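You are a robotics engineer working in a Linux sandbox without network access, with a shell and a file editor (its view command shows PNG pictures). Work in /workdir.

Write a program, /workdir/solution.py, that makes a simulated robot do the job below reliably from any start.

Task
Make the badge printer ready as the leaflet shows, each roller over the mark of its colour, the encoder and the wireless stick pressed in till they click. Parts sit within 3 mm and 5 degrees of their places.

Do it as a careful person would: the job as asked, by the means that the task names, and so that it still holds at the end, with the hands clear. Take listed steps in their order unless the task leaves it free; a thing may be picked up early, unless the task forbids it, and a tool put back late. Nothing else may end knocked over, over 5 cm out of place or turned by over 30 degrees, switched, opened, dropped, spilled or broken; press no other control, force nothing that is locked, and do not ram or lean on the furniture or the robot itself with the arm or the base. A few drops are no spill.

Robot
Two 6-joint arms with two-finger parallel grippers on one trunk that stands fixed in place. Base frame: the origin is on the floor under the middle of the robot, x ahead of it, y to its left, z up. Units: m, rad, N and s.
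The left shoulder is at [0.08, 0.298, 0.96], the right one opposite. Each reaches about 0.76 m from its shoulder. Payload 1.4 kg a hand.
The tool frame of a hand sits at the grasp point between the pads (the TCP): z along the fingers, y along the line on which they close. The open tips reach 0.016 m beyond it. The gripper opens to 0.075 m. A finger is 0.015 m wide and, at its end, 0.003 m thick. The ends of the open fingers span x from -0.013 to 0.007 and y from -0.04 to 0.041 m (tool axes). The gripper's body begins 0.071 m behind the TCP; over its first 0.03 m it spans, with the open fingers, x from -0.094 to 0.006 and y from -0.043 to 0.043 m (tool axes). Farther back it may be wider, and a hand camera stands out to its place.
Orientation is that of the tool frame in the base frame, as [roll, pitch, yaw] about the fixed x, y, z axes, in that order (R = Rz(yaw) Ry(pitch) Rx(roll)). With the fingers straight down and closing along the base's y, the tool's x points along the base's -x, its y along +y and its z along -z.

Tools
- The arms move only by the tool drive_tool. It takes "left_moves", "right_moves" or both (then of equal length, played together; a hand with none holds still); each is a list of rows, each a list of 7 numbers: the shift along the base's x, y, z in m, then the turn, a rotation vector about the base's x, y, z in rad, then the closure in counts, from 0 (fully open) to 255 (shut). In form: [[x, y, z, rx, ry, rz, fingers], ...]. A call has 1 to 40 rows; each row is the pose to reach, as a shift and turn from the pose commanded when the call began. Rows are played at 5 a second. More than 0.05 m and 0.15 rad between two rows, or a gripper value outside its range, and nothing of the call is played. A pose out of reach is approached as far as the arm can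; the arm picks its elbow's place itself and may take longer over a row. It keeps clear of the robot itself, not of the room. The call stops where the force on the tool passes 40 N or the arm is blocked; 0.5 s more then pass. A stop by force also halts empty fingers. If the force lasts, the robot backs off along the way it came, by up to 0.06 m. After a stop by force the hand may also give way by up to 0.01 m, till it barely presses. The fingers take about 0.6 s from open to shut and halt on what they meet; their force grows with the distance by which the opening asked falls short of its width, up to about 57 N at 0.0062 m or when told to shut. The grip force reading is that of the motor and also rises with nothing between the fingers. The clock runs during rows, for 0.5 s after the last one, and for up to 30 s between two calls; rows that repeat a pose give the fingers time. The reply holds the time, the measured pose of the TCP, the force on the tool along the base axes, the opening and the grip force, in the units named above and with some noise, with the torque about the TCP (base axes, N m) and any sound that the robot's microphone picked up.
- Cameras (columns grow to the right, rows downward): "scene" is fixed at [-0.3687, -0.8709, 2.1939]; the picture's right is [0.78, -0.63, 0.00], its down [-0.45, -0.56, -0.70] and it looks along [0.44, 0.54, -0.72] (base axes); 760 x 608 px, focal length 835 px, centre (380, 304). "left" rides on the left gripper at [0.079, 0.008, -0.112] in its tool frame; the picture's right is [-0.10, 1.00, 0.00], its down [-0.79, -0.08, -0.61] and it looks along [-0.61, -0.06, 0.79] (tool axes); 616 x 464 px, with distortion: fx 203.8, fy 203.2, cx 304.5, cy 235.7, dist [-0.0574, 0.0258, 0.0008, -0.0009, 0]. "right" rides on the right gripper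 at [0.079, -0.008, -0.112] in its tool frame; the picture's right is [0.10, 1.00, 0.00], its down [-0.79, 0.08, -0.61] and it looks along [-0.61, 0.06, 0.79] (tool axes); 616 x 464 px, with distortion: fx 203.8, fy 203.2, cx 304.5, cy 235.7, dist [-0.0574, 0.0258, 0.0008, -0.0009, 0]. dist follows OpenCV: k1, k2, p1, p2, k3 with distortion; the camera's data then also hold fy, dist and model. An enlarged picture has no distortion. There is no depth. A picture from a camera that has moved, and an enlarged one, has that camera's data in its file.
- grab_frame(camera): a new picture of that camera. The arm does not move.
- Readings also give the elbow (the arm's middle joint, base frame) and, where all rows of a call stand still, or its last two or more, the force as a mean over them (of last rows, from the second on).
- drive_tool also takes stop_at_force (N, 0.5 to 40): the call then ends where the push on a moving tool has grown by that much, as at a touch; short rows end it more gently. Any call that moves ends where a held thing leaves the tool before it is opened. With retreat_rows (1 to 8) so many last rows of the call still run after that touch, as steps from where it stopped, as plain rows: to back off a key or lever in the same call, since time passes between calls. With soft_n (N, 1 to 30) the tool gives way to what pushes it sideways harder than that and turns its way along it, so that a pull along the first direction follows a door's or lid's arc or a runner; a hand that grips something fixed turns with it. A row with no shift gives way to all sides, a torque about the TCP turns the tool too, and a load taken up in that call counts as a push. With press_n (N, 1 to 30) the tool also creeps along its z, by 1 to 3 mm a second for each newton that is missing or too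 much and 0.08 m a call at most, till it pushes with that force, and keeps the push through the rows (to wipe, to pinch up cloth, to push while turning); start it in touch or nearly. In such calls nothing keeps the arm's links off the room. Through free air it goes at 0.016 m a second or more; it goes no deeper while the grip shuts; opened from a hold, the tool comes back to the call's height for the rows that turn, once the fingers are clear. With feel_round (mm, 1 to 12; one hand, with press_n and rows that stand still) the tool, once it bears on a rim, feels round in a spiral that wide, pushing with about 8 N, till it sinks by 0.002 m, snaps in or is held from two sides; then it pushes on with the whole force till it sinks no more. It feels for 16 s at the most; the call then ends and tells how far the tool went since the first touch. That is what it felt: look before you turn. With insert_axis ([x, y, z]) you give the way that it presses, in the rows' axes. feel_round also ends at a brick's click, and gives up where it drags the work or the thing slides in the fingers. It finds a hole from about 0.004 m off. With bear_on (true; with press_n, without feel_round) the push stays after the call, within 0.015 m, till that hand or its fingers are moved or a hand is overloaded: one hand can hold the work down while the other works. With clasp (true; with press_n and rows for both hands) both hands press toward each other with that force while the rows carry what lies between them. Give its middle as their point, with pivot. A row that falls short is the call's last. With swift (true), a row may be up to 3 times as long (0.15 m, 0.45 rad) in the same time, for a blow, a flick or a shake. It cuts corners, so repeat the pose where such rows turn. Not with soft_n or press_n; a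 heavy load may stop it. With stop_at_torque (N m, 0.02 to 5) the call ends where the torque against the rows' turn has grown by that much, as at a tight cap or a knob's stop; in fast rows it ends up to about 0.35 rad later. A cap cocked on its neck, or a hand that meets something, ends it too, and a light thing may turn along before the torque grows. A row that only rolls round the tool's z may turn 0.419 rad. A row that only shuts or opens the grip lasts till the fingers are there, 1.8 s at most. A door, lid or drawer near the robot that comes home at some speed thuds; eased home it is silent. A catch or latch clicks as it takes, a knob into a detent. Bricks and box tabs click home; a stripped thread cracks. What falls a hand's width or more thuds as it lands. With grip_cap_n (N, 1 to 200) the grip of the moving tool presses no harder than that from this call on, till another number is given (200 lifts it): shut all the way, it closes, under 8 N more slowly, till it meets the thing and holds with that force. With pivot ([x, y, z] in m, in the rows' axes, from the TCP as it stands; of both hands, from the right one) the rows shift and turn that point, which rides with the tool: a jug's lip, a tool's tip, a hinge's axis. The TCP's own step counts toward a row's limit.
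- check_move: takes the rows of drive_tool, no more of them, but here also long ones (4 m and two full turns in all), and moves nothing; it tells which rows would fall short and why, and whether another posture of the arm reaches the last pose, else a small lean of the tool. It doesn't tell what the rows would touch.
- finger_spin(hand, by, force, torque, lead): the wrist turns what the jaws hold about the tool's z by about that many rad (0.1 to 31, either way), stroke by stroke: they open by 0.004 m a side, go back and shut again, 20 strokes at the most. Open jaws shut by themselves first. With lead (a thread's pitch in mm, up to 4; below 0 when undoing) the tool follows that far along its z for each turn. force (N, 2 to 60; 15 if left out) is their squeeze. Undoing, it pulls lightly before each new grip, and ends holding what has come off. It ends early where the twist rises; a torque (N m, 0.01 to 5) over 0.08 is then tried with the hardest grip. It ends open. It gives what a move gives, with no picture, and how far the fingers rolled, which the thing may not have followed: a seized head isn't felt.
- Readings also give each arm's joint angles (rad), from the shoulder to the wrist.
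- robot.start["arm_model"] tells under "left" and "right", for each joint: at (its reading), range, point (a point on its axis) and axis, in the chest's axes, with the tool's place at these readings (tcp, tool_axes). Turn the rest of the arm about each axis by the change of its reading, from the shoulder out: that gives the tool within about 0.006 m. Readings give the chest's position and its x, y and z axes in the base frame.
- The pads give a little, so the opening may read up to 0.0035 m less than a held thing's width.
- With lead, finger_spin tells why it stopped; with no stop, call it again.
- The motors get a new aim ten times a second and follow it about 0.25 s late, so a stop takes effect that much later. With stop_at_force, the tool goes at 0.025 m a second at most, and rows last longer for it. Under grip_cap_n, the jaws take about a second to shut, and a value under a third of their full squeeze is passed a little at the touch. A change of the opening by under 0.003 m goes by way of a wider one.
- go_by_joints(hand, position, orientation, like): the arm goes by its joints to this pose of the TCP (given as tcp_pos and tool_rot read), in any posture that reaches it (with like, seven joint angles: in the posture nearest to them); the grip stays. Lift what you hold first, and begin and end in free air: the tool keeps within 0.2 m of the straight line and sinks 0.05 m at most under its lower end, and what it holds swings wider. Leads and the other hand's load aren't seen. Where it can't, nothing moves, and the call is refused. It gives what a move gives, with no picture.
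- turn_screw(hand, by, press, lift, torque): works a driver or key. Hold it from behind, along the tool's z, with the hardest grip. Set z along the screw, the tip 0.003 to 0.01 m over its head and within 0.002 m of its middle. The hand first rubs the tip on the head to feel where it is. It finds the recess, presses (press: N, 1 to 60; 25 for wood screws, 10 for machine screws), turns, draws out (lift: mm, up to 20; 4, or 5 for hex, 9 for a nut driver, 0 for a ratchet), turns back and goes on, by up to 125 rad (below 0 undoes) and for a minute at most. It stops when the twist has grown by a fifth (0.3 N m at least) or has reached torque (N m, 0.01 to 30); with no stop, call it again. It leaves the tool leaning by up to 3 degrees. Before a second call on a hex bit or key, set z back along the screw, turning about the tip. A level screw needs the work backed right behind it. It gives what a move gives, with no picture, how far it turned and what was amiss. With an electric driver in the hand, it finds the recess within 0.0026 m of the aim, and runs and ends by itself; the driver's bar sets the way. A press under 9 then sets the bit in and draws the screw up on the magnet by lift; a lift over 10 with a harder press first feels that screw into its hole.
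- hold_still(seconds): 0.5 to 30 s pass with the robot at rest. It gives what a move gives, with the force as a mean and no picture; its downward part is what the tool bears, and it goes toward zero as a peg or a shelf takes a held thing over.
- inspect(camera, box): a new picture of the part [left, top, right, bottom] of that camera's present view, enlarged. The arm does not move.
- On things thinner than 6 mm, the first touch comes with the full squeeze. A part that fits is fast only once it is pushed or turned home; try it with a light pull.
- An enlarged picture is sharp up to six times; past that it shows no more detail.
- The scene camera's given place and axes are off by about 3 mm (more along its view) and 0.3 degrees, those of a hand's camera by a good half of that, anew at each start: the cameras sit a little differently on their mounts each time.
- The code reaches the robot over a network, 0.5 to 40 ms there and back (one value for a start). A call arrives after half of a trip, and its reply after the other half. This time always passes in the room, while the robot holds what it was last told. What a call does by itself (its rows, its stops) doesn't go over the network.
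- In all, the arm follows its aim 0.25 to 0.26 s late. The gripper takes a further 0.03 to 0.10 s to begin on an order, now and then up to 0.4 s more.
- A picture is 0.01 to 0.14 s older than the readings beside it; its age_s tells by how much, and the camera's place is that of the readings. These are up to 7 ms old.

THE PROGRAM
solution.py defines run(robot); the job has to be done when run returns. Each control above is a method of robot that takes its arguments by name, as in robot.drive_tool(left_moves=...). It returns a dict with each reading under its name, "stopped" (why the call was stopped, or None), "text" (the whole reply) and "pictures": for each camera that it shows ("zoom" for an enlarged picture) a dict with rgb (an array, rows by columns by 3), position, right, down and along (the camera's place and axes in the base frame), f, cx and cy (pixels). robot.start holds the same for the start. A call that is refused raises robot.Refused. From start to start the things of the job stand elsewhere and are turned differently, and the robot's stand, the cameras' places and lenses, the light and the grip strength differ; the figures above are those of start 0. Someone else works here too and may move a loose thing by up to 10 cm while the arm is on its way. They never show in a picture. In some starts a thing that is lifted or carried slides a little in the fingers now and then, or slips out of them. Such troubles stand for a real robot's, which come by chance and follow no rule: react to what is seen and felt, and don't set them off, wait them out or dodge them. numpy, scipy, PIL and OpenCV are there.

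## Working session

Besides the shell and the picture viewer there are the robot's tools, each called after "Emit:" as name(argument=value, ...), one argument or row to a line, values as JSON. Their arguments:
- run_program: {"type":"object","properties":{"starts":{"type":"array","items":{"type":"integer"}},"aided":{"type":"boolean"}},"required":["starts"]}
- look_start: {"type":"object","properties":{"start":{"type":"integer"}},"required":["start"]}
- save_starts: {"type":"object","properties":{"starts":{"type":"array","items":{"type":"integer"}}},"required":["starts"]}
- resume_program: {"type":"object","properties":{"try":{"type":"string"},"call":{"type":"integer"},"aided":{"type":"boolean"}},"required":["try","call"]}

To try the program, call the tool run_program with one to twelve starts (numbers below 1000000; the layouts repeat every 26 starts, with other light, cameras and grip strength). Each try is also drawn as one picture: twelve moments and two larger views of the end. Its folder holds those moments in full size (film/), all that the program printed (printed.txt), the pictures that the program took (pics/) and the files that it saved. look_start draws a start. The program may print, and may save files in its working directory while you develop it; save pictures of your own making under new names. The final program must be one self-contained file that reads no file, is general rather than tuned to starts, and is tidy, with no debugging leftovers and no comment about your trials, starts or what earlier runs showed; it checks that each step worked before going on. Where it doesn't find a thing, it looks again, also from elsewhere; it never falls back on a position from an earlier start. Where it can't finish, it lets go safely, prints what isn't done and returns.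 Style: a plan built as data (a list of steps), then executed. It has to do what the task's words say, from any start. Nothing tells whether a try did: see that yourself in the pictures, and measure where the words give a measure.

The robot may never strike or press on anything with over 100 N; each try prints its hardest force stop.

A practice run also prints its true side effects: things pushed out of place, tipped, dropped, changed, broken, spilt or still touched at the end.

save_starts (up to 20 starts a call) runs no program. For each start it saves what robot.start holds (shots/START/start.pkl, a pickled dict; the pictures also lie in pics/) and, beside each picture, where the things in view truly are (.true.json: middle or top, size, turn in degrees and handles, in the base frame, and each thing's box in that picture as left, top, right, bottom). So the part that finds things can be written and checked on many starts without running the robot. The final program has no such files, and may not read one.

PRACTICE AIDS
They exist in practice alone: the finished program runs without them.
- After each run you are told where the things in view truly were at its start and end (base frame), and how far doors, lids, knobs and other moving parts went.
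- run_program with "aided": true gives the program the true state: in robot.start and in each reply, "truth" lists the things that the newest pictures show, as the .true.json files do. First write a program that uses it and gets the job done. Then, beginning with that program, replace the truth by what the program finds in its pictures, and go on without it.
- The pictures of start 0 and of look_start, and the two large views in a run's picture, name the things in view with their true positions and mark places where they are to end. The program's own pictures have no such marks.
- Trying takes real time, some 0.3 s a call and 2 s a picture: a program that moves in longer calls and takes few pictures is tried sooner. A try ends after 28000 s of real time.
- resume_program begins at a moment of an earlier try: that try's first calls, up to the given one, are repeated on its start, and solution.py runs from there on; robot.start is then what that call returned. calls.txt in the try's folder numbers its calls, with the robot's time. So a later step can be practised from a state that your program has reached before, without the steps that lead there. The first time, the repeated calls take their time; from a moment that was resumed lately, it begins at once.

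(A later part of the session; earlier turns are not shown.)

```bash
cd /workdir/dev; ls; wc -l src/*.py; cat mk.sh mkres.sh
```

```text
aided.py
boardchk.py
bundle.py
col.py
devlog.py
e1.py
e2.py
e3.py
e4.py
e5.py
ed.py
exp1.py
exp10.py
exp11.py
exp12.py
exp2.py
exp3.py
exp4.py
exp5.py
exp6.py
exp7.py
exp8.py
exp9.py
fake.py
fitbody.py
fitbody2.py
fitstand.py
fr.py
h_job_old.py
hovq.py
kin0.py
kin1.py
lay.py
layouts.json
layouts_bak.json
leaflets.json
lib.py
m1.png
m2.png
miss.py
mk.sh
mkres.sh
models_p.py
models_q.py
mont.py
o1.txt
o2.txt
ov.png
ov.py
ov0.png
ov1.png
ov105.png
ov108.png
ov12.png
ov16.png
ov4.png
ov8.png
ov_012_start2.png
ov_015_start0.png
ov_015_start5.png
ov_015_start9.png
p1.py
p2.py
p3.py
p4.py
probe_body.py
rv.py
rv2.py
sc.png
sh11.png
sh15.png
sh19.png
sh7.png
sh8.png
sim.py
slips.py
src
src_bak1
src_bak10
src_bak11
src_bak12
src_bak13
src_bak2
src_bak3
src_bak4
src_bak5
src_bak6
src_bak7
src_bak8
src_bak9
strokeq.py
t1.py
t10.py
t105.py
t108.py
t11.py
t112.py
t12.py
t13.py
t14.py
t15.py
t16.py
t17.py
t18.py
t19.py
t2.pkl
t2.py
t20.py
t21.py
t22.pkl
t22.py
t23.py
t24.py
t25.py
t26.py
t27.py
t28.py
t29.py
t3.pkl
t3.py
t30.py
t31.py
t32.py
t33.py
t34.py
t35.py
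t36.py
t37.py
t38.py
t39.py
t4.py
t40.py
t41.py
t42.py
t43.py
t44.py
t45.py
t46.py
t47.py
t48.py
t49.py
t5.py
t50.py
t51.py
t52.py
t53.py
t54.py
t55.py
t56.py
t57.py
t58.py
t59.py
t6.py
t60.py
t61.py
t62.py
t63.py
t64.py
t65.py
t66.py
t67.py
t68.py
t7.py
t70.py
t71.pkl
t71.py
t72.py
t73.py
t74.py
t75.py
t76.py
t77.py
t78.py
t79.py
t8.py
t80.py
t81.py
t82.py
t83.py
t84.py
t85.py
t86.py
t9.py
top.py
tri.py
   268 src/a_geom.py
   121 src/b_arm.py
   219 src/c_vision.py
   221 src/d_things.py
   346 src/e_motion.py
   266 src/f_plan.py
   150 src/f_shove.py
   293 src/g_find.py
   440 src/h_job.py
  2324 total
#!/bin/bash
# usage: mk.sh extra.py...
cd /workdir/dev
python - "$@" <<'P'
import sys,glob,json
s=''.join(open(f).read() for f in sorted(glob.glob('src/*.py')))
for f in sys.argv[1:]:
    if f=='aided.py':
        L={int(k):{n:[*e['centre'][:2],e['yaw']] for n,e in v.items()} for k,v in json.load(open('layouts.json')).items()}
        L[4].update({'badge printer':[.58,.13,-90],'stick stand':L[4]['wireless stick']}); L[8]['badge printer']=[.53,.18,-90]
        s+='\nLAY='+repr(L)+'\n'
    s+='\n'+open(f).read()
open('../solution.py','w').write(s); compile(s,'s','exec')
P
#!/bin/bash
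# usage: mkres.sh RUN CALL FIRST LAST [python]
cd /workdir/dev; ./mk.sh devlog.py; printf "RESUME=('%s',%s,%s,%s)\n%s\n" "$1" $2 $3 $4 "$5" >> ../solution.py
```

```bash
cd /workdir/dev; cat src/a_geom.py src/b_arm.py
```

```text
"""Makes the badge printer ready: fits its eleven parts in the order of the leaflet.

The things are found by fitting their shapes to the edges in the hand cameras' pictures, and the same pictures
keep correcting the arms' errors. Each part is taken to its seat with a planned grasp, by way of the table where
one grasp will not do, lined up by sight and checked when it is in. PLAN, at the end, lists the steps.
"""

from contextlib import suppress
from copy import copy
from functools import lru_cache
from heapq import heappop, heappush
from itertools import islice, product, takewhile

import cv2
import numpy as np
from numpy.linalg import inv, norm

MM = 1e-3
DEG = np.pi / 180
UP = np.array([0.0, 0.0, 1.0])
TABLE = 0.74


# ---------------------------------------------------------------- rigid motions

def turn(vector):
    """Rotation matrix of a rotation vector."""
    return cv2.Rodrigues(np.asarray(vector, float))[0]


def unturn(rotation):
    """Rotation vector of a rotation matrix."""
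    m = rotation[:3, :3]
    axis = 0.5 * np.array([m[2, 1] - m[1, 2], m[0, 2] - m[2, 0], m[1, 0] - m[0, 1]])
    sine, cosine = norm(axis), 0.5 * (np.trace(m) - 1)
    if cosine < -0.99:
        return cv2.Rodrigues(np.ascontiguousarray(m))[0].ravel()
    return axis * (np.arctan2(sine, cosine) / sine if sine > 1e-12 else 1.0)


def frame(place=(0, 0, 0), rotation=None):
    pose = np.eye(4)
    pose[:3, 3] = place
    if rotation is not None:
        pose[:3, :3] = rotation
    return pose


def flat(x, y, z, yaw=0.0):
    """Pose of something that stands level."""
    return frame((x, y, z), turn((0, 0, yaw)))


def nudge(step):
    """Pose of a six-vector: a shift, then a rotation vector."""
    return frame(step[:3], turn(step[3:]))


def offset(a, b):
    """The six-vector that leads from pose a to pose b, in the axes of a."""
    d = inv(a) @ b
    return np.r_[d[:3, 3], unturn(d)]


def adjoint(pose):
    """Carries six-vectors from the axes of a pose to those of its parent."""
    r, (x, y, z) = pose[:3, :3], pose[:3, 3]
    a = np.zeros((6, 6))
    a[:3, :3] = a[3:, 3:] = r
    a[:3, 3:] = np.array([[0, -z, y], [z, 0, -x], [-y, x, 0]]) @ r
    return a


def carry(pose, points):
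    return np.asarray(points) @ pose[:3, :3].T + pose[:3, 3]


def carry_each(poses, points):
    return points @ poses[..., :3, :3].swapaxes(-1, -2) + poses[..., None, :3, 3]


def shifted(pose, shift):
    return frame(pose[:3, 3] + shift, pose[:3, :3])


def heading(pose):
    return np.arctan2(pose[1, 0], pose[0, 0])


def unit(v):
    return v / np.maximum(norm(v, axis=-1, keepdims=True), 1e-12)


def spread(mm, degrees):
    """Covariance of a six-vector from standard deviations."""
    return np.diag(np.r_[np.ones(3) * mm * MM, np.ones(3) * degrees * DEG] ** 2)


# ---------------------------------------------------------------- shapes

# Colours relative to the table top; None where the colour is not known.
PAINTS = {
    "table": (1.0, 1.0, 1.0), "deck": (0.34, 0.34, 0.37), "black": (0.2, 0.2, 0.21),
    "grey": (0.62, 0.64, 0.7), "slate": (0.38, 0.42, 0.48), "beige": (1.2, 1.18, 1.13),
    "white": (1.3, 1.3, 1.3), "teal": (0.24, 0.8, 0.85), "red": (1.08, 0.3, 0.27),
    "blue": (0.3, 0.68, 1.28), "yellow": (1.35, 1.12, 0.3), "gold": (1.0, 0.78, 0.25),
    "orange": (1.3, 0.65, 0.15), "wood": (0.98, 0.72, 0.48), "purple": (0.8, 0.27, 0.65),
    "cyan": (0.2, 0.85, 1.15), "pink": (1.0, 0.2, 0.55), "olive": (0.62, 0.7, 0.56),
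    "steel": None,
}
PAINT_NAMES = list(PAINTS)
PAINT_RGB = np.array([c or (np.nan,) * 3 for c in PAINTS.values()])


class Solid:
    """A convex outline (mm) drawn out along one of the axes; it may taper to a second outline."""

    def __init__(self, outline, axis, span, paint, fillet=0.0, smooth=False, taper=None):
        count = len(outline)
        across = [k for k in range(3) if k != axis]
        low, high = np.zeros((2, count, 3))
        low[:, across], high[:, across] = outline, outline if taper is None else taper
        low[:, axis], high[:, axis] = min(span), max(span)
        low, high = low * MM, high * MM
        walls = unit(np.cross(np.roll(low, -1, 0) - low, high - low))
        walls *= np.sign(np.sum(walls * (low - low.mean(0)), 1))[:, None]
        cap = np.tile(np.eye(3)[axis], (count, 1))
        self.corners = np.r_[low, high]
        self.normals = np.r_[walls, -cap[:1], cap[:1]]
        self.levels = np.sum(self.normals * np.r_[low, low[:1], high[:1]], 1)
        self.paint, self.fillet, self.smooth = PAINT_NAMES.index(paint), fillet * MM, smooth
        none = np.zeros((count, 1))
        self.edges = np.r_[np.c_[low, high, walls, np.roll(walls, 1, 0), none + smooth],
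                           np.c_[low, np.roll(low, -1, 0), walls, -cap, none],
                           np.c_[high, np.roll(high, -1, 0), walls, cap, none]]

    def moved(self, pose):
        solid, r, e = copy(self), pose[:3, :3].T, self.edges
        solid.corners, solid.normals = carry(pose, self.corners), self.normals @ r
        solid.levels = self.levels + solid.normals @ pose[:3, 3]
        solid.edges = np.c_[carry(pose, e[:, :3]), carry(pose, e[:, 3:6]), e[:, 6:9] @ r, e[:, 9:12] @ r, e[:, 12:]]
        return solid


def span(extent):
    return (-extent, extent) if np.isscalar(extent) else extent


def box(x, y, z, paint, **more):
    """A box; each extent is a half width or a pair of bounds."""
    (x0, x1), (y0, y1) = span(x), span(y)
    return Solid([(x0, y0), (x1, y0), (x1, y1), (x0, y1)], 2, span(z), paint, **more)


def rod(axis, centre, radius, extent, paint, sides=20):
    angles = (np.arange(sides) + 0.5) * 2 * np.pi / sides
    outline = np.c_[np.cos(angles), np.sin(angles)] * radius * 1.006 + centre
    return Solid(outline, axis, span(extent), paint, smooth=True)


def both(extent):
    return [extent, (-extent[1], -extent[0])]


def lip(inner, width, z, bevel, side, centre=0.0):
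    """Outline of a wall that is bevelled on its inner side."""
    points = [(inner, z[0]), (inner + width, z[0]), (inner + width, z[1]),
              (inner + bevel[0], z[1]), (inner, z[1] - bevel[1])]
    return [(centre + side * u, v) for u, v in points]


def rim(x, y, half_x, half_y, width, z, bevel, paint):
    """Four bevelled walls round an opening."""
    along_x = (x - half_x - width, x + half_x + width)
    along_y = (y - half_y - width, y + half_y + width)
    return ([Solid(lip(half_x, width, z, bevel, s, x), 1, along_y, paint) for s in (1, -1)]
            + [Solid(lip(half_y, width, z, bevel, s, y), 0, along_x, paint) for s in (1, -1)])


class Shape:
    """A rigid union of convex solids."""

    def __init__(self, solids):
        self.solids = solids
        self.normals = np.concatenate([s.normals for s in solids]).astype(np.float32)
        self.levels = np.concatenate([s.levels for s in solids]).astype(np.float32)
        sizes = [len(s.levels) for s in solids]
        self.first = np.cumsum([0] + sizes[:-1])
        self.owner = np.repeat(np.arange(len(solids)), sizes)
        self.paints = np.array([s.paint for s in solids])
        self.corners = np.concatenate([s.corners for s in solids])
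        self.low, self.high = self.corners.min(0), self.corners.max(0)
        self.middle = (self.low + self.high) / 2
        self.radius = norm(self.high - self.low) / 2
        pieces = []
        for solid in solids:
            for edge in solid.edges:
                a, b = edge[:3], edge[3:6]
                length = norm(b - a)
                if length < 0.4 * MM + 2 * solid.fillet:
                    continue
                trim = solid.fillet / length
                cuts = np.linspace(trim, 1 - trim, int(length / 0.02) + 2)[:, None]
                ends = a + cuts * (b - a)
                pieces += [np.r_[p, q, edge[6:], solid.fillet] for p, q in zip(ends, ends[1:])]
        self.edges = np.array(pieces)

    def cast(self, eye, rays):
        """Distance, face normal and paint where unit rays from the eye first meet the shape."""
        distance = np.full(len(rays), np.inf)
        normal, paint = np.zeros((len(rays), 3)), np.zeros(len(rays), int)
        towards = self.middle - eye
        near = np.flatnonzero(towards @ towards - (rays @ towards) ** 2 < self.radius ** 2)
        if len(near):
            slope = self.normals @ rays[near].T.astype(np.float32)
            slope[np.abs(slope) < 1e-9] = 1e-9
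            reach = (self.levels - self.normals @ eye).astype(np.float32)[:, None] / slope
            entries = np.where(slope < 0, reach, -np.inf)
            enter = np.maximum.reduceat(entries, self.first)
            leave = np.minimum.reduceat(np.where(slope > 0, reach, np.inf), self.first)
            enter[(enter > leave) | (enter < 0)] = np.inf
            solid, nearest = enter.argmin(0), enter.min(0)
            face = np.where(self.owner[:, None] == solid, entries, -np.inf).argmax(0)
            distance[near], normal[near], paint[near] = nearest, self.normals[face], self.paints[solid]
        return distance, normal, paint

    def gap(self, points):
        """Lower bound of the distance of points from the shape; negative inside."""
        heights = self.normals @ points.T.astype(np.float32) - self.levels[:, None]
        return np.maximum.reduceat(heights, self.first).min(0)

    def skin(self, point, reach):
        """Points on the surface round a point."""
        found = []
        for solid in self.solids:
            low, high = solid.corners.min(0), solid.corners.max(0)
            marks = [np.linspace(a, b, int((b - a) / 0.002) + 2) for a, b in zip(low, high)]
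            points = np.stack(np.meshgrid(*marks), -1).reshape(-1, 3)
            found.append(points[norm(points - point, axis=1) < reach])
        points = np.concatenate(found)
        return points[np.abs(self.gap(points)) < 0.1 * MM].astype(np.float32)


def cast(scene, eye, rays):
    """Like Shape.cast for a list of (shape, pose); a ray that meets nothing shows the table."""
    distance = np.full(len(rays), np.inf)
    normal, paint = np.tile(UP, (len(rays), 1)), np.zeros(len(rays), int)
    for shape, pose in scene:
        r = pose[:3, :3]
        d, n, p = shape.cast((eye - pose[:3, 3]) @ r, rays @ r)
        nearer = d < distance
        distance[nearer], normal[nearer], paint[nearer] = d[nearer], n[nearer] @ r.T, p[nearer]
    return distance, normal, paint


def room(points, radii, wanted, obstacles):
    """For each set of balls, the least share of its wanted room that a ball has (at most 1)."""
    share = np.minimum((points[..., 2] - TABLE - radii) / wanted, 1.0)
    radii, wanted = np.broadcast_to(radii, share.shape), np.broadcast_to(wanted, share.shape)
    low, high = points.reshape(-1, 3).min(0), points.reshape(-1, 3).max(0)
    for shape, pose in obstacles:
        middle = carry(pose, shape.middle)
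        if norm(middle - np.clip(middle, low, high)) < shape.radius + 0.08:
            local = carry(inv(pose), points)
            near = np.all(np.abs(local - shape.middle) < (shape.high - shape.low) / 2 + (radii + wanted)[..., None], -1)
            if near.any():
                share[near] = np.minimum(share[near], (shape.gap(local[near]) - radii[near]) / wanted[near])
    return share.min(-1)


# ---------------------------------------------------------------- the arms

SIDES = {"left": 1, "right": -1}
SHOULDER = np.array([0.06, 0.3, 0.96])
SHOULDER_OFFSET, UPPER_ARM, FOREARM, WRIST = 0.02, 0.264, 0.2523, 0.074
TOOL_OFFSET = np.array([0.044, 0.0, 0.1664])
# Joint angles are counted from the arm that stands straight up, about these axes.
JOINT_AXES = (2, 1, 1, 1, 0, 2)
JOINT_LOW = np.array([-2.58, -1.536, 0.0, -1.295, -1.536, -2.059])
JOINT_HIGH = np.array([2.58, 2.059, 2.814, 1.776, 1.536, 2.059])
# The board on which the arms stand.
BOARD = Shape([box((-150, 159), 450, (700, 866), "black")])
FULL_GAP = 0.075
PAD = np.array([0.5, 0.0, 10.5]) * MM


def spin(axis, angles):
    """Poses turned by some angles about one of the axes."""
    i, j = (axis + 1) % 3, (axis + 2) % 3
    poses = np.tile(np.eye(4), np.shape(angles) + (1, 1))
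    poses[..., i, i] = poses[..., j, j] = np.cos(angles)
    poses[..., j, i], poses[..., i, j] = np.sin(angles), -np.sin(angles)
    return poses


def links(side, joints):
    """The frames behind each of the six joints, and that of the tool."""
    steps = (SHOULDER * (1, side, 1), (SHOULDER_OFFSET, 0, 0), (0, 0, UPPER_ARM),
             (0, 0, FOREARM), (0, 0, WRIST), (0, 0, 0))
    pose, frames = np.eye(4), []
    for k, (step, axis) in enumerate(zip(steps, JOINT_AXES)):
        pose = pose @ frame(step) @ spin(axis, joints[..., k])
        frames.append(pose)
    return frames + [pose @ frame(TOOL_OFFSET)]


def twists(frames):
    """The six-vectors by which the joints move the hand, in the axes of the room."""
    return np.array([adjoint(pose)[:, 3 + axis] for pose, axis in zip(frames, JOINT_AXES)]).T


def postures(side, poses):
    """Joint angles for tool poses; out of reach, the elbow is straight."""
    r, place = poses[..., :3, :3], poses[..., :3, 3]
    wrist = place - r @ TOOL_OFFSET - SHOULDER * (1, side, 1)
    swing = np.arctan2(wrist[..., 1], wrist[..., 0])
    outward = np.stack([np.cos(swing), np.sin(swing), 0 * swing], -1)
    across = np.cross(UP, outward)
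    lean = np.sum(r[..., 2] * across, -1)
    link = unit(r[..., 2] - lean[..., None] * across)
    hub = wrist - WRIST * link
    out, height = np.sum(hub * outward, -1) - SHOULDER_OFFSET, hub[..., 2]
    cosine = (out ** 2 + height ** 2 - UPPER_ARM ** 2 - FOREARM ** 2) / (2 * UPPER_ARM * FOREARM)
    bend = np.arccos(np.clip(cosine, -1, 1))
    lift = np.arctan2(out, height) - np.arctan2(FOREARM * np.sin(bend), UPPER_ARM + FOREARM * np.cos(bend))
    pitch = np.arctan2(np.sum(link * outward, -1), link[..., 2]) % (2 * np.pi)
    x0 = np.cross(across, link)
    roll = np.arctan2(np.sum(r[..., 0] * np.cross(r[..., 2], x0), -1), np.sum(r[..., 0] * x0, -1))
    return np.stack([swing, lift, bend, pitch - lift - bend, -np.arcsin(np.clip(lean, -1, 1)), roll], -1)


def strain(joints):
    """The cost of postures near a joint's end or at full stretch; infinite where too near."""
    room = np.minimum(joints - JOINT_LOW, JOINT_HIGH - joints) / DEG
    least, easy = np.array([5, 5, 18, 5, 5, 5]), np.array([15, 15, 48, 15, 15, 15])
    cost = np.clip((easy - room) / (easy - least), 0, None) ** 2 @ (1, 1, 4, 1, 1, 1)
    return np.where(np.all(room > least, -1), cost, np.inf)


def hand_rotation(yaw, tilt, roll=0.0):
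    """The tool's axes, with the fingers leaning toward yaw by tilt; unless it is rolled, the camera looks that way."""
    return turn((0, 0, yaw)) @ turn((0, -tilt, 0)) @ np.diag([-1.0, 1.0, -1.0]) @ turn((0, 0, roll))


def from_angles(angles):
    roll, pitch, yaw = angles
    return turn((0, 0, yaw)) @ turn((0, pitch, 0)) @ turn((roll, 0, 0))


def to_angles(r):
    return [float(np.arctan2(r[2, 1], r[2, 2])), float(-np.arcsin(np.clip(r[2, 0], -1, 1))),
            float(np.arctan2(r[1, 0], r[0, 0]))]


# Cuts through a shut finger, from the root to the tip: z, the bounds in x, the bounds in y (mm).
FINGER = np.array([(-62, -94, 6, 4, 25), (-51, -56, 5.6, 4, 25.2), (-10.5, -29.4, 6.5, 0.9, 7.3), (16, -5.1, 6, 0, 2.9)])
HAND_BODY = Shape([box((-96, 8), 62, (-88, -50), "black"), rod(2, (-44, 0), 30, (-200, -88), "black", 8)])


@lru_cache(maxsize=None)
def fingers(gap_mm):
    """The outer parts of both fingers at an opening."""
    def cut(row, side):
        _, x0, x1, y0, y1 = row
        return [(x, side * (y + gap_mm / 2)) for x, y in ((x0, y0), (x1, y0), (x1, y1), (x0, y1))]
    shape = Shape([Solid(cut(a, side), 2, (a[0], b[0]), "black", taper=cut(b, side))
                   for a, b in zip(FINGER[1:], FINGER[2:]) for side in (1, -1)])
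    heights = shape.edges[:, [2, 5]]
    shape.edges = shape.edges[(np.ptp(heights, axis=1) > 0.1 * MM) | (heights[:, 0] > 0.015)]
    return shape


@lru_cache(maxsize=None)
def hand_balls(gap_mm):
    """Balls that outline the hand: place in the tool's axes, radius, and the room each should have."""
    balls = []
    for z in (16, 13, 10, 7, 4, 1, -2, -5, -8, -11, -19, -28, -39, -51, -57):
        x0, x1, *faces = (np.interp(z, FINGER[:, 0], FINGER[:, k]) for k in range(1, 5))
        for x in np.linspace(x0, x1, 3 + (z < 5) + (z < -15)):
            balls += [(x, side * (y + gap_mm / 2), z, 0, 2.5 + 0.05 * (16 - z)) for y in faces for side in (1, -1)]
    half = max(43, 25 + gap_mm / 2)
    balls += [(x, y, z, 0, 8) for x in np.linspace(-96, 8, 5) for y in np.linspace(-half, half, 5) for z in (-62, -88)]
    balls += [(x, 0, -121, 7, 8) for x in (10, 35, 60)] + [(86, y, -121, 16, 9) for y in (-9, 9)]
    balls += [(-44, 0, -105, 32, 10), (-44, 0, -135, 32, 10), (-44, 0, -166, 42, 12)]
    return np.array(balls) * MM


WRIST_BALLS = np.array([(-55, 0, 74, 31, 12), (-76, 0, 74, 31, 12), (-70, 0, 50, 31, 12)]) * MM
FOREARM_BALLS = np.array([(0, 0, FOREARM * share, 0.036, 0.015) for share in (0.4, 0.6, 0.8, 1)])
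```

```bash
cd /workdir/dev; cat src/h_job.py
```

```text
# ---------------------------------------------------------------- doing the job

def grip_doubt(along, across, pitch, other):
    """The doubt about a part between the pads, in the tool's axes."""
    return np.diag(np.r_[np.array([along, across, along]) * MM, np.array([other, pitch, other]) * DEG] ** 2)


JUST_GRIPPED, FIRM, SLID = grip_doubt(1.5, 0.8, 2, 1.2), grip_doubt(0.3, 0.2, 0.5, 0.3), grip_doubt(4, 0.8, 7, 1.2)
ASKEW = grip_doubt(7, 1.5, 12, 5)
HOVER, NUDGE, ENTRIES, TURNS = 0.006, 5.0, 12, 20
SPOTS = np.array(list(product(np.linspace(-4, 4, 21) * MM, repeat=2)))
IN_PLACE = limits(3.5, 3.5, np.inf, np.inf, 3.5)


def caught(misses, catch):
    """The chance that guides catch a part that seems to miss them by some shifts."""
    return 1 / (1 + np.sum((misses / catch) ** 4, -1))


def overlap(part, tool):
    """How far a tool has to rise for its fingertips to be well above a part."""
    return carry(part.pose, part.shape.corners)[:, 2].max() + 0.008 - carry(tool, fingers(0).corners)[:, 2].min()


def edge_on(hold):
    """Whether the pads meet a part's top and bottom, so that only the bare table is a plain enough ground to see it against."""
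    return abs(hold[1, 2]) > 0.9


def off_seat(part, seat, pose):
    """Whether a pose is beside a part's seat or raised off it. A fit that sinks into the seat has mistaken an edge."""
    rises = (carry(pose, part.block.corners) - carry(seat, part.block.corners))[:, 2]
    raised = rises.max() > max(0.004, part.drops[0] / 2) and rises.min() > -0.002
    return raised or np.any(np.abs(offset(seat, pose)) > IN_PLACE)


class Job(Bench):
    """Takes the parts to their seats, and makes up for what goes wrong on the way."""

    # -- looking

    def fit_held(self, arm, view, hold, doubt, method):
        to_part, view.pose = adjoint(inv(hold) @ frame(PAD)), arm.tool @ arm.mount
        return method([view], arm.held.shape, arm.tool @ hold, to_part @ doubt @ to_part.T, self.scene(arm.held) + arm.body())

    def find_hold(self, arm, holds):
        """Finds out how a part has come to lie in the fingers, where that may be far from each of some ways."""
        view = arm.picture_of(np.concatenate([carry(arm.tool @ hold, arm.held.block.corners) for hold in holds]), 30)
        fit = max((self.fit_held(arm, view, hold, ASKEW, align_widely) for hold in holds), key=lambda fit: fit.merit)
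        if fit.merit > 0.27:
            arm.hold = inv(arm.tool) @ fit.pose
            arm.correct(0)

    def observe_held(self, arm, view):
        """Measures how a part lies in the fingers; it counts as slid only if that fits clearly better."""
        fits = [self.fit_held(arm, view, arm.hold, doubt, align) for doubt in (arm.hold_doubt, SLID, ASKEW)]
        fit = fits[np.argmax([fit.quality - odds for fit, odds in zip(fits, (0, 0.08, 0.16))])]
        if fit.quality > 0.27:
            arm.hold, arm.hold_doubt = inv(arm.tool) @ fit.pose, FIRM
            arm.correct(0)
        return fit.quality > 0.27

    def look_at_held(self, arm):
        """Makes sure that a part is still in the hand; where it is too thin to be felt, by sight."""
        seen = self.observe_held(arm, arm.picture_of(carry(arm.held.pose, arm.held.block.corners), 25))
        if arm.gap < 0.5 * arm.grip or (not seen and arm.grip < 4 * MM):
            raise Lost("it slipped out of the fingers")

    def look_at(self, arm, part):
        """Measures where a part is, at first together with its holder; gives the merit of that."""
        thing = self.holder_of(part) or part
        size = np.sqrt(np.diag(self.belief.doubt(arm, thing.pose, thing))[:3].max())
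        view = arm.picture_of(np.r_[carry(part.pose, part.block.corners), carry(thing.pose, thing.block.corners)], 14 + 3000 * size)
        merit = self.observe(arm, view, thing)
        if merit and thing is not part:
            self.observe(arm, view, part, widely=False)
        if merit and part.handled and part.ring_signs is not None:
            self.look_at_ring(arm, view, part)
        return merit

    def look_at_ring(self, arm, view, part):
        """Tells by its ring whether a part has rolled over, which its outline hardly shows."""
        poses = part.pose @ frame(part.shape.middle) @ spin(0, np.arange(4) * np.pi / 2) @ frame(-part.shape.middle)
        view.pose = arm.tool @ arm.mount
        signs = [ring_sign(view, pose, self.scene(part) + arm.body()) for pose in poses]
        part.ring_signs = 0.7 * np.minimum(part.ring_signs, 0) + signs
        rolls = np.argmax(part.ring_signs + (0.3, 0.1, 0, 0.1))
        if rolls:
            pose = shifted(poses[rolls], UP * (part.bottom(part.pose) - part.bottom(poses[rolls])))
            self.put(part, pose, level_doubt(3, 3, pose))
            self.observe(arm, view, part)
            part.fall()
            part.ring_signs = np.roll(part.ring_signs, -rolls)
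            raise Trouble("it has rolled over")

    def look_for(self, arm, part, least):
        """Makes sure that a part is where it was, unless that is hidden; seen with too little merit, it is sought close by."""
        merit, thing, before = self.look_at(arm, part), self.holder_of(part) or part, part.pose
        if merit < least and self.in_sight(arm, thing) and not thing.confirmed():
            view = arm.picture(WHOLE)
            wider = self.observe(arm, view, thing)
            thing.merit = wider + 0.1
            if thing.fell_at is not None or thing.pose[2, 3] < TABLE + 0.02:
                self.search([(arm, view)], thing, FAIR)
            change = offset(before, part.pose @ half_turns(before, part.pose))
            if norm(change[:3]) > 0.015 or norm(change[3:]) > 0.15:
                raise Trouble("it has been moved")
            if not merit and wider < DOUBTFUL:
                raise Lost("it is not where it was")
            part.pose = before @ nudge(change)

    def look_after(self, arm, part, poses):
        """Finds a part near one of some poses on the table."""
        view = arm.picture_of(carry_each(poses, part.block.corners).reshape(-1, 3), 40)
        others = self.scene(part) + arm.body()
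        fit = max((align_widely([view], part.shape, pose, self.belief.doubt(arm, pose) + level_doubt(13, 12, pose), others)
                   for pose in poses), key=lambda fit: fit.merit)
        level = fit.pose @ inv(part.stance())
        pose = flat(*level[:2, 3], TABLE, heading(level)) @ part.stance()
        self.put(part, pose, level_doubt(5, 5, pose))
        if self.observe(arm, view, part) < DOUBTFUL:
            raise Lost("it is not where it was left")

    def look_at_seat(self, arm, part):
        around = part.block.corners + np.sign(part.block.corners - part.block.middle) * (0.03, 0.03, 0)
        view = arm.picture_of(np.r_[carry(part.seat(), around), carry(part.pose, part.block.corners)], 6)
        if arm.held and not edge_on(arm.hold):
            self.observe_held(arm, view)
        self.observe(arm, view, self.printer)
        if part.base is not self.printer:
            self.observe(arm, view, part.base, widely=False)
        return view

    def is_seated(self, arm, part):
        """Looks at a part that has been let go at its seat; where it is hidden or seems amiss, also from higher up."""
        flip, amiss = half_turns(part.seat(), part.pose), 0
        for rise in (0.04, 0.025, 0.025):
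            arm.glide(shifted(arm.tool, UP * rise))
            self.put(part, part.seat() @ flip, level_doubt(0.4, 0.4), part.base)
            view = self.look_at_seat(arm, part)
            doubt, others = self.belief.doubt(arm, part.pose, part), self.scene(part) + arm.body()
            near, far = (align([view], part.shape, part.pose, doubt + more, others) for more in (0, spread(5, 6)))
            if off_seat(part, part.seat() @ flip, far.pose) and far.merit > max(1.3 * near.merit, 0.3) and not part.click:
                amiss += 1
                if amiss == 2:
                    self.put(part, far.pose, spread(1, 1), part.base)
                    return False
            elif max(near.merit, far.merit) > 0.25:
                self.observe(arm, view, part, widely=False)
                return True
        return True

    # -- handling

    def hover(self, arm, part, tool, opening):
        """Goes to well above a pose of the tool in a part's axes, with the other arm out of the way."""
        for other in self.arms:
            if other is not arm:
                other.fold(self.blocks())
        arm.opening = opening
        arm.travel(shifted(part.pose @ tool, UP * (overlap(part, part.pose @ tool) + 0.035)), self.blocks())

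    def approach(self, arm, part, tool):
        """Comes down, by sight, to a pose of the tool in a part's axes."""
        clear, pads, fine = overlap(part, part.pose @ tool), frame(PAD), np.diag(1 / limits(2, 1.2, 1.5, 2, 2))
        self.look_for(arm, part, SURE)
        arm.glide(shifted(part.pose @ tool, UP * clear))
        self.look_for(arm, part, DOUBTFUL)
        arm.settle(shifted(part.pose @ tool, UP * clear) @ pads, pads, fine / 2)
        if norm(offset(arm.tool, shifted(part.pose @ tool, UP * clear))[:3]) > 0.013:
            raise Trouble("something is in the hand's way")
        part.handled = True
        arm.glide(part.pose @ tool)
        arm.settle(part.pose @ tool @ pads, pads, fine)

    def shove(self, part, shove, arm, tool):
        self.hover(arm, part, frame(shove.start) @ tool, 0)
        self.observe(arm, arm.picture(WHOLE), self.printer)
        self.approach(arm, part, frame(shove.start) @ tool)
        start, way = part.pose, part.pose[:3, :3] @ shove.way
        load = 0.0 if shove.depth else DRAG
        part.shoves += 1
        with suppress(Trouble):
            if load:
                arm.drag(start @ tool, -0.5 * load * UP)
            arm.drag(shifted(start @ tool, way), FRICTION * (part.weight + load) * unit(way) - load * UP)
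            arm.glide(shifted(arm.tool, start[:3, :3] @ shove.start))
        arm.travel(shifted(arm.tool, UP * 0.06), self.blocks(part))
        self.look_after(arm, part, start @ shove.poses[::3])
        part.skids += not shove.depth and (part.pose - start)[:3, 3] @ way < 0.4 * way @ way

    def pick(self, part, move):
        arm = move.arm
        self.hover(arm, part, move.met, move.gap)
        self.approach(arm, part, move.met)
        arm.set_fingers(0)
        if not move.held_width - 0.005 < arm.gap < move.met_width + 0.003:
            part.misses += 1
            raise Lost("the fingers missed it")
        arm.held, arm.grip = part, arm.gap
        arm.hold = arm.first_hold = inv(move.held)
        arm.hold_doubt = JUST_GRIPPED
        for holder in self.holders:
            holder.load.pop(part, None)
        arm.glide(shifted(arm.tool, UP * LIFT))
        if move.met_width > move.held_width:
            self.find_hold(arm, [inv(move.held), inv(move.met)])

    def line_up(self, arm, part, gate):
        """Brings a part, by sight, to where a turn of the shoulder alone takes it down through a pose."""
        across = 0.4 * part.catch
        sizes = np.r_[across, across, 3 * MM, 1.7 * DEG, 1.7 * DEG, np.clip(across / norm(part.shape.high[:2]), 0.4 * DEG, 2 * DEG)]
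        for left in range(4, -1, -1):
            self.look_at_seat(arm, part)
            dip = arm.motions(arm.hold)[:, 1]
            shear = np.eye(6) - np.outer(dip / dip[2] * (1, 1, 0, 1, 1, 1), np.eye(6)[2])
            goal, measure = gate() @ nudge(dip / dip[2] * HOVER), shear / sizes[:, None]
            if not left or norm(measure @ offset(part.pose, goal)) < 1.3:
                return dip
            arm.settle(goal, arm.hold, measure, 3)

    def lower(self, arm, part, goal, beyond):
        """Lowers a part in short steps until it is down or goes no further; tells the height that is left."""
        urge, height = np.zeros(6), part.pose[2, 3] - goal[2, 3]
        while height > 0.0015:
            way, step = goal[:2, 3] - part.pose[:2, 3], min(height + beyond, 0.009)
            short = arm.follow(arm.line(arm.tool, shifted(arm.tool, np.r_[way, -step])), 0.004, urge=urge)
            before, height = height, part.pose[2, 3] - goal[2, 3]
            if before - height < 0.0012:
                break
            urge += 0.5 * short
        return height

    def press(self, arm, force):
        arm.follow(arm.line(arm.tool, shifted(arm.tool, -UP * 0.002)), 0.008, -UP * force)

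    def push_home(self, arm, part, goal, beyond):
        """Takes a part down to a pose, with a push where it catches or has to click; tells whether it got there."""
        if part.click:
            for force in (part.click, 1.4 * part.click):
                self.press(arm, force)
                if "snap" in arm.heard or part.pose[2, 3] - goal[2, 3] > part.guide - 0.002:
                    break
            return "snap" in arm.heard
        height = self.lower(arm, part, goal, beyond)
        while height > 0.0025:
            self.press(arm, NUDGE)
            before, height = height, self.lower(arm, part, goal, beyond)
            if before - height < 0.002:
                break
        self.look_at_seat(arm, part)
        return part.pose[2, 3] - goal[2, 3] < min(0.003, part.guide / 2)

    def insert(self, arm, part, station):
        """Tries to enter a part into its guides, each time where they are then likeliest to be."""
        attitude = frame(rotation=(inv(part.seat()) @ station.pose)[:3, :3])
        drop = station.drop * (not part.click)
        top = part.guide + abs(attitude[2, 0]) * part.shape.high[0]
        level, spot, odds = top, np.zeros(2), np.exp(-norm(SPOTS, axis=1) / 0.0007)

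        def goal(height):
            return part.seat() @ frame((*spot, height)) @ attitude

        arm.heard = ""
        arm.travel(goal(level + 0.025) @ inv(arm.hold), self.blocks(part))
        self.look_at_seat(arm, part)
        for _ in range(ENTRIES):
            arm.glide(goal(level + HOVER) @ inv(arm.hold))
            dip = self.line_up(arm, part, lambda: goal(level))
            depth = part.pose[2, 3] - goal(level - 0.004)[2, 3]
            arm.follow(np.array([arm.joints, arm.joints - np.eye(6)[1] * depth / dip[2]]), 0.004)
            tried = carry(inv(part.seat()), part.pose[:3, 3])[:2]
            if self.push_home(arm, part, goal(drop), 0.002 * (drop == 0)):
                return
            height = part.pose[2, 3] - part.seat()[2, 3]
            level = top if height > part.guide - 0.008 else height
            odds *= 1 - 0.6 * caught(SPOTS - tried, part.catch)
            spot = SPOTS[np.argmax(caught(SPOTS[:, None] - SPOTS, part.catch) @ odds)]
            arm.glide(shifted(arm.tool, UP * (level + HOVER + 0.004 - height)))
        part.bad_holds.append(arm.hold)
        raise Trouble("it does not go in")

    def release(self, arm, station):
        arm.held = None
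        arm.set_fingers(station.gaps[0])
        if station.under[0]:
            arm.glide(arm.tool @ frame((0, 0, -0.022)))

    def seat(self, arm, part, station):
        self.insert(arm, part, station)
        self.release(arm, station)
        if not self.is_seated(arm, part):
            raise Trouble("it does not sit right")
        self.fitted[part] = part.place

    def set_down(self, arm, part, station):
        def resting(height):
            pose = station.tools[0] @ arm.hold
            return shifted(pose, UP * (TABLE + height - part.bottom(pose)))

        arm.travel(resting(0.025) @ inv(arm.hold), self.blocks(part))
        self.observe(arm, arm.picture(WHOLE), self.printer)
        self.look_at_held(arm)
        arm.glide(resting(0.008) @ inv(arm.hold))
        self.lower(arm, part, resting(0), 0.003)
        self.release(arm, station)
        self.put(part, station.pose, level_doubt(4, 4, station.pose))
        arm.glide(shifted(arm.tool, UP * max(overlap(part, arm.tool) + 0.005, 0.04)))
        if not self.look_at(arm, part):
            raise Lost("it did not stay where it was put")

    def deliver(self, arm, wanted, to_seat):
        """Leaves a part at its seat, if asked to and the way it is held allows that, or else near a wanted pose."""
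        part = arm.held
        self.look_at_held(arm)
        station = plan_release(arm, self.things(), self.ground, wanted, to_seat)
        if station is None:
            raise Stuck("there is no place to put it")
        if to_seat and station.drop is None:
            part.bad_holds.append(arm.hold)
        (self.set_down if station.drop is None else self.seat)(arm, part, station)

    def put_aside(self, arm):
        self.deliver(arm, roomy_spot(arm, self.things(), self.ground), False)

    def expose(self, part):
        """Shoves a part that could not be taken when its turn comes, until that is easy; tells whether that is over."""
        later, bound = self.scene_for(part), min(EASY + 0.5 + part.shoves / 2, HARD) if part.shoves else HARD
        for lean, demands in zip(DRAG_LEANS, ((bound, SAFE_BEND), (HARD, 0))):
            if any(can_take(part, part.pose, Grasps.of(part, arms), self.arms, later, *demands) for arms in ((), self.arms)):
                return True
            choice = plan_shove(part, self.arms, self.things(), self.ground, later, lean)
            if choice:
                self.shove(part, *choice)
                return False
        return True

    def advance(self, part):
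        """Does the next thing that brings a part nearer to its seat; tells whether it is there."""
        if self.expose(part):
            move = plan_move(part, self.arms, self.things(), self.ground)
            if move is None:
                part.refusals += 1
                raise (Lost if part.refusals < 3 else Stuck)("no grasp reaches it")
            self.pick(part, move)
            self.deliver(move.arm, move.target.pose, move.target.drop is not None)
        return part in self.fitted

    def persist(self, part, action):
        """Repeats an action on a part until it is done, and puts things right in between."""
        for arm in self.arms:
            arm.setbacks = []
        for _ in range(TURNS):
            holding = [arm for arm in self.arms if arm.held]
            try:
                if holding:
                    self.put_aside(holding[0])
                elif part.pose is None:
                    self.survey()
                elif action(part):
                    return
            except Trouble as trouble:
                print(f"{part.name}: {trouble}")
                for arm in self.arms:
                    arm.setbacks.append(arm.tool)
                    if isinstance(trouble, Lost) or not arm.held:
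                        with suppress(Trouble):
                            self.back_off(arm, part)
                if isinstance(trouble, Lost):
                    self.lose(part)
        raise Stuck("too many attempts have failed")

    def back_off(self, arm, part):
        """Frees an arm's fingers and, where they are down at a part, takes them straight up and clear of it."""
        arm.held = None
        if arm.opening == 0 and arm.gap > 1 * MM:
            arm.set_fingers(min(arm.gap + 0.01, FULL_GAP))
        if part.pose is not None and part.block.gap(carry(inv(part.pose) @ arm.tool, [PAD]))[0] < 0.015:
            arm.glide(shifted(arm.tool, UP * (max(overlap(part, arm.tool), 0) + 0.025)))

    def lose(self, part):
        """Gives up the place of a part; at first its holder's too, which may have been moved."""
        holder = self.holder_of(part)
        if holder and part.misses > 1:
            del holder.load[part]
        if part.handled and not self.holder_of(part):
            part.fall()
        thing = self.holder_of(part) or part
        thing.absences.append(thing.pose[:3, 3])
        self.forget(thing)

    # -- the steps of the plan

    def gather(self):
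        for part in self.parts.values():
            self.persist(part, self.expose)

    def fit(self, name):
        self.persist(self.parts[name], self.advance)

    def withdraw(self):
        """Lets go of what is still held, on the table, and takes both hands away."""
        for arm in self.arms:
            with suppress(Exception):
                if arm.held:
                    self.put_aside(arm)
            with suppress(Trouble):
                arm.fold(self.blocks())


PLAN = [
    ("find the printer and its parts", Job.survey),
    ("bring within reach what the finished printer would shut off", Job.gather),
    ("lay the red feed roller over the red mark", Job.fit, "feed roller"),
    ("lay the blue cleaning roller over the blue mark", Job.fit, "cleaning roller"),
    ("press the encoder in till it clicks", Job.fit, "encoder"),
    ("put the ribbon cassette in", Job.fit, "ribbon cassette"),
    ("put the hood on", Job.fit, "hood"),
    ("stand the hopper in its place", Job.fit, "hopper"),
    ("put the blank cards into the hopper", Job.fit, "card stack"),
    ("lay the weight on the cards", Job.fit, "card weight"),
    ("put the lid on the hopper", Job.fit, "hopper lid"),
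    ("stand the catcher in its place", Job.fit, "catcher"),
    ("press the wireless stick in till it clicks", Job.fit, "wireless stick"),
]


def run(robot):
    job = Job(robot)
    for done, (_, action, *arguments) in enumerate(PLAN):
        try:
            action(job, *arguments)
        except Exception as reason:
            print(f"Stopped: {reason}. Not done: " + "; ".join(words for words, *_ in PLAN[done:]))
            break
    else:
        print("The printer is ready.")
    job.withdraw()
```

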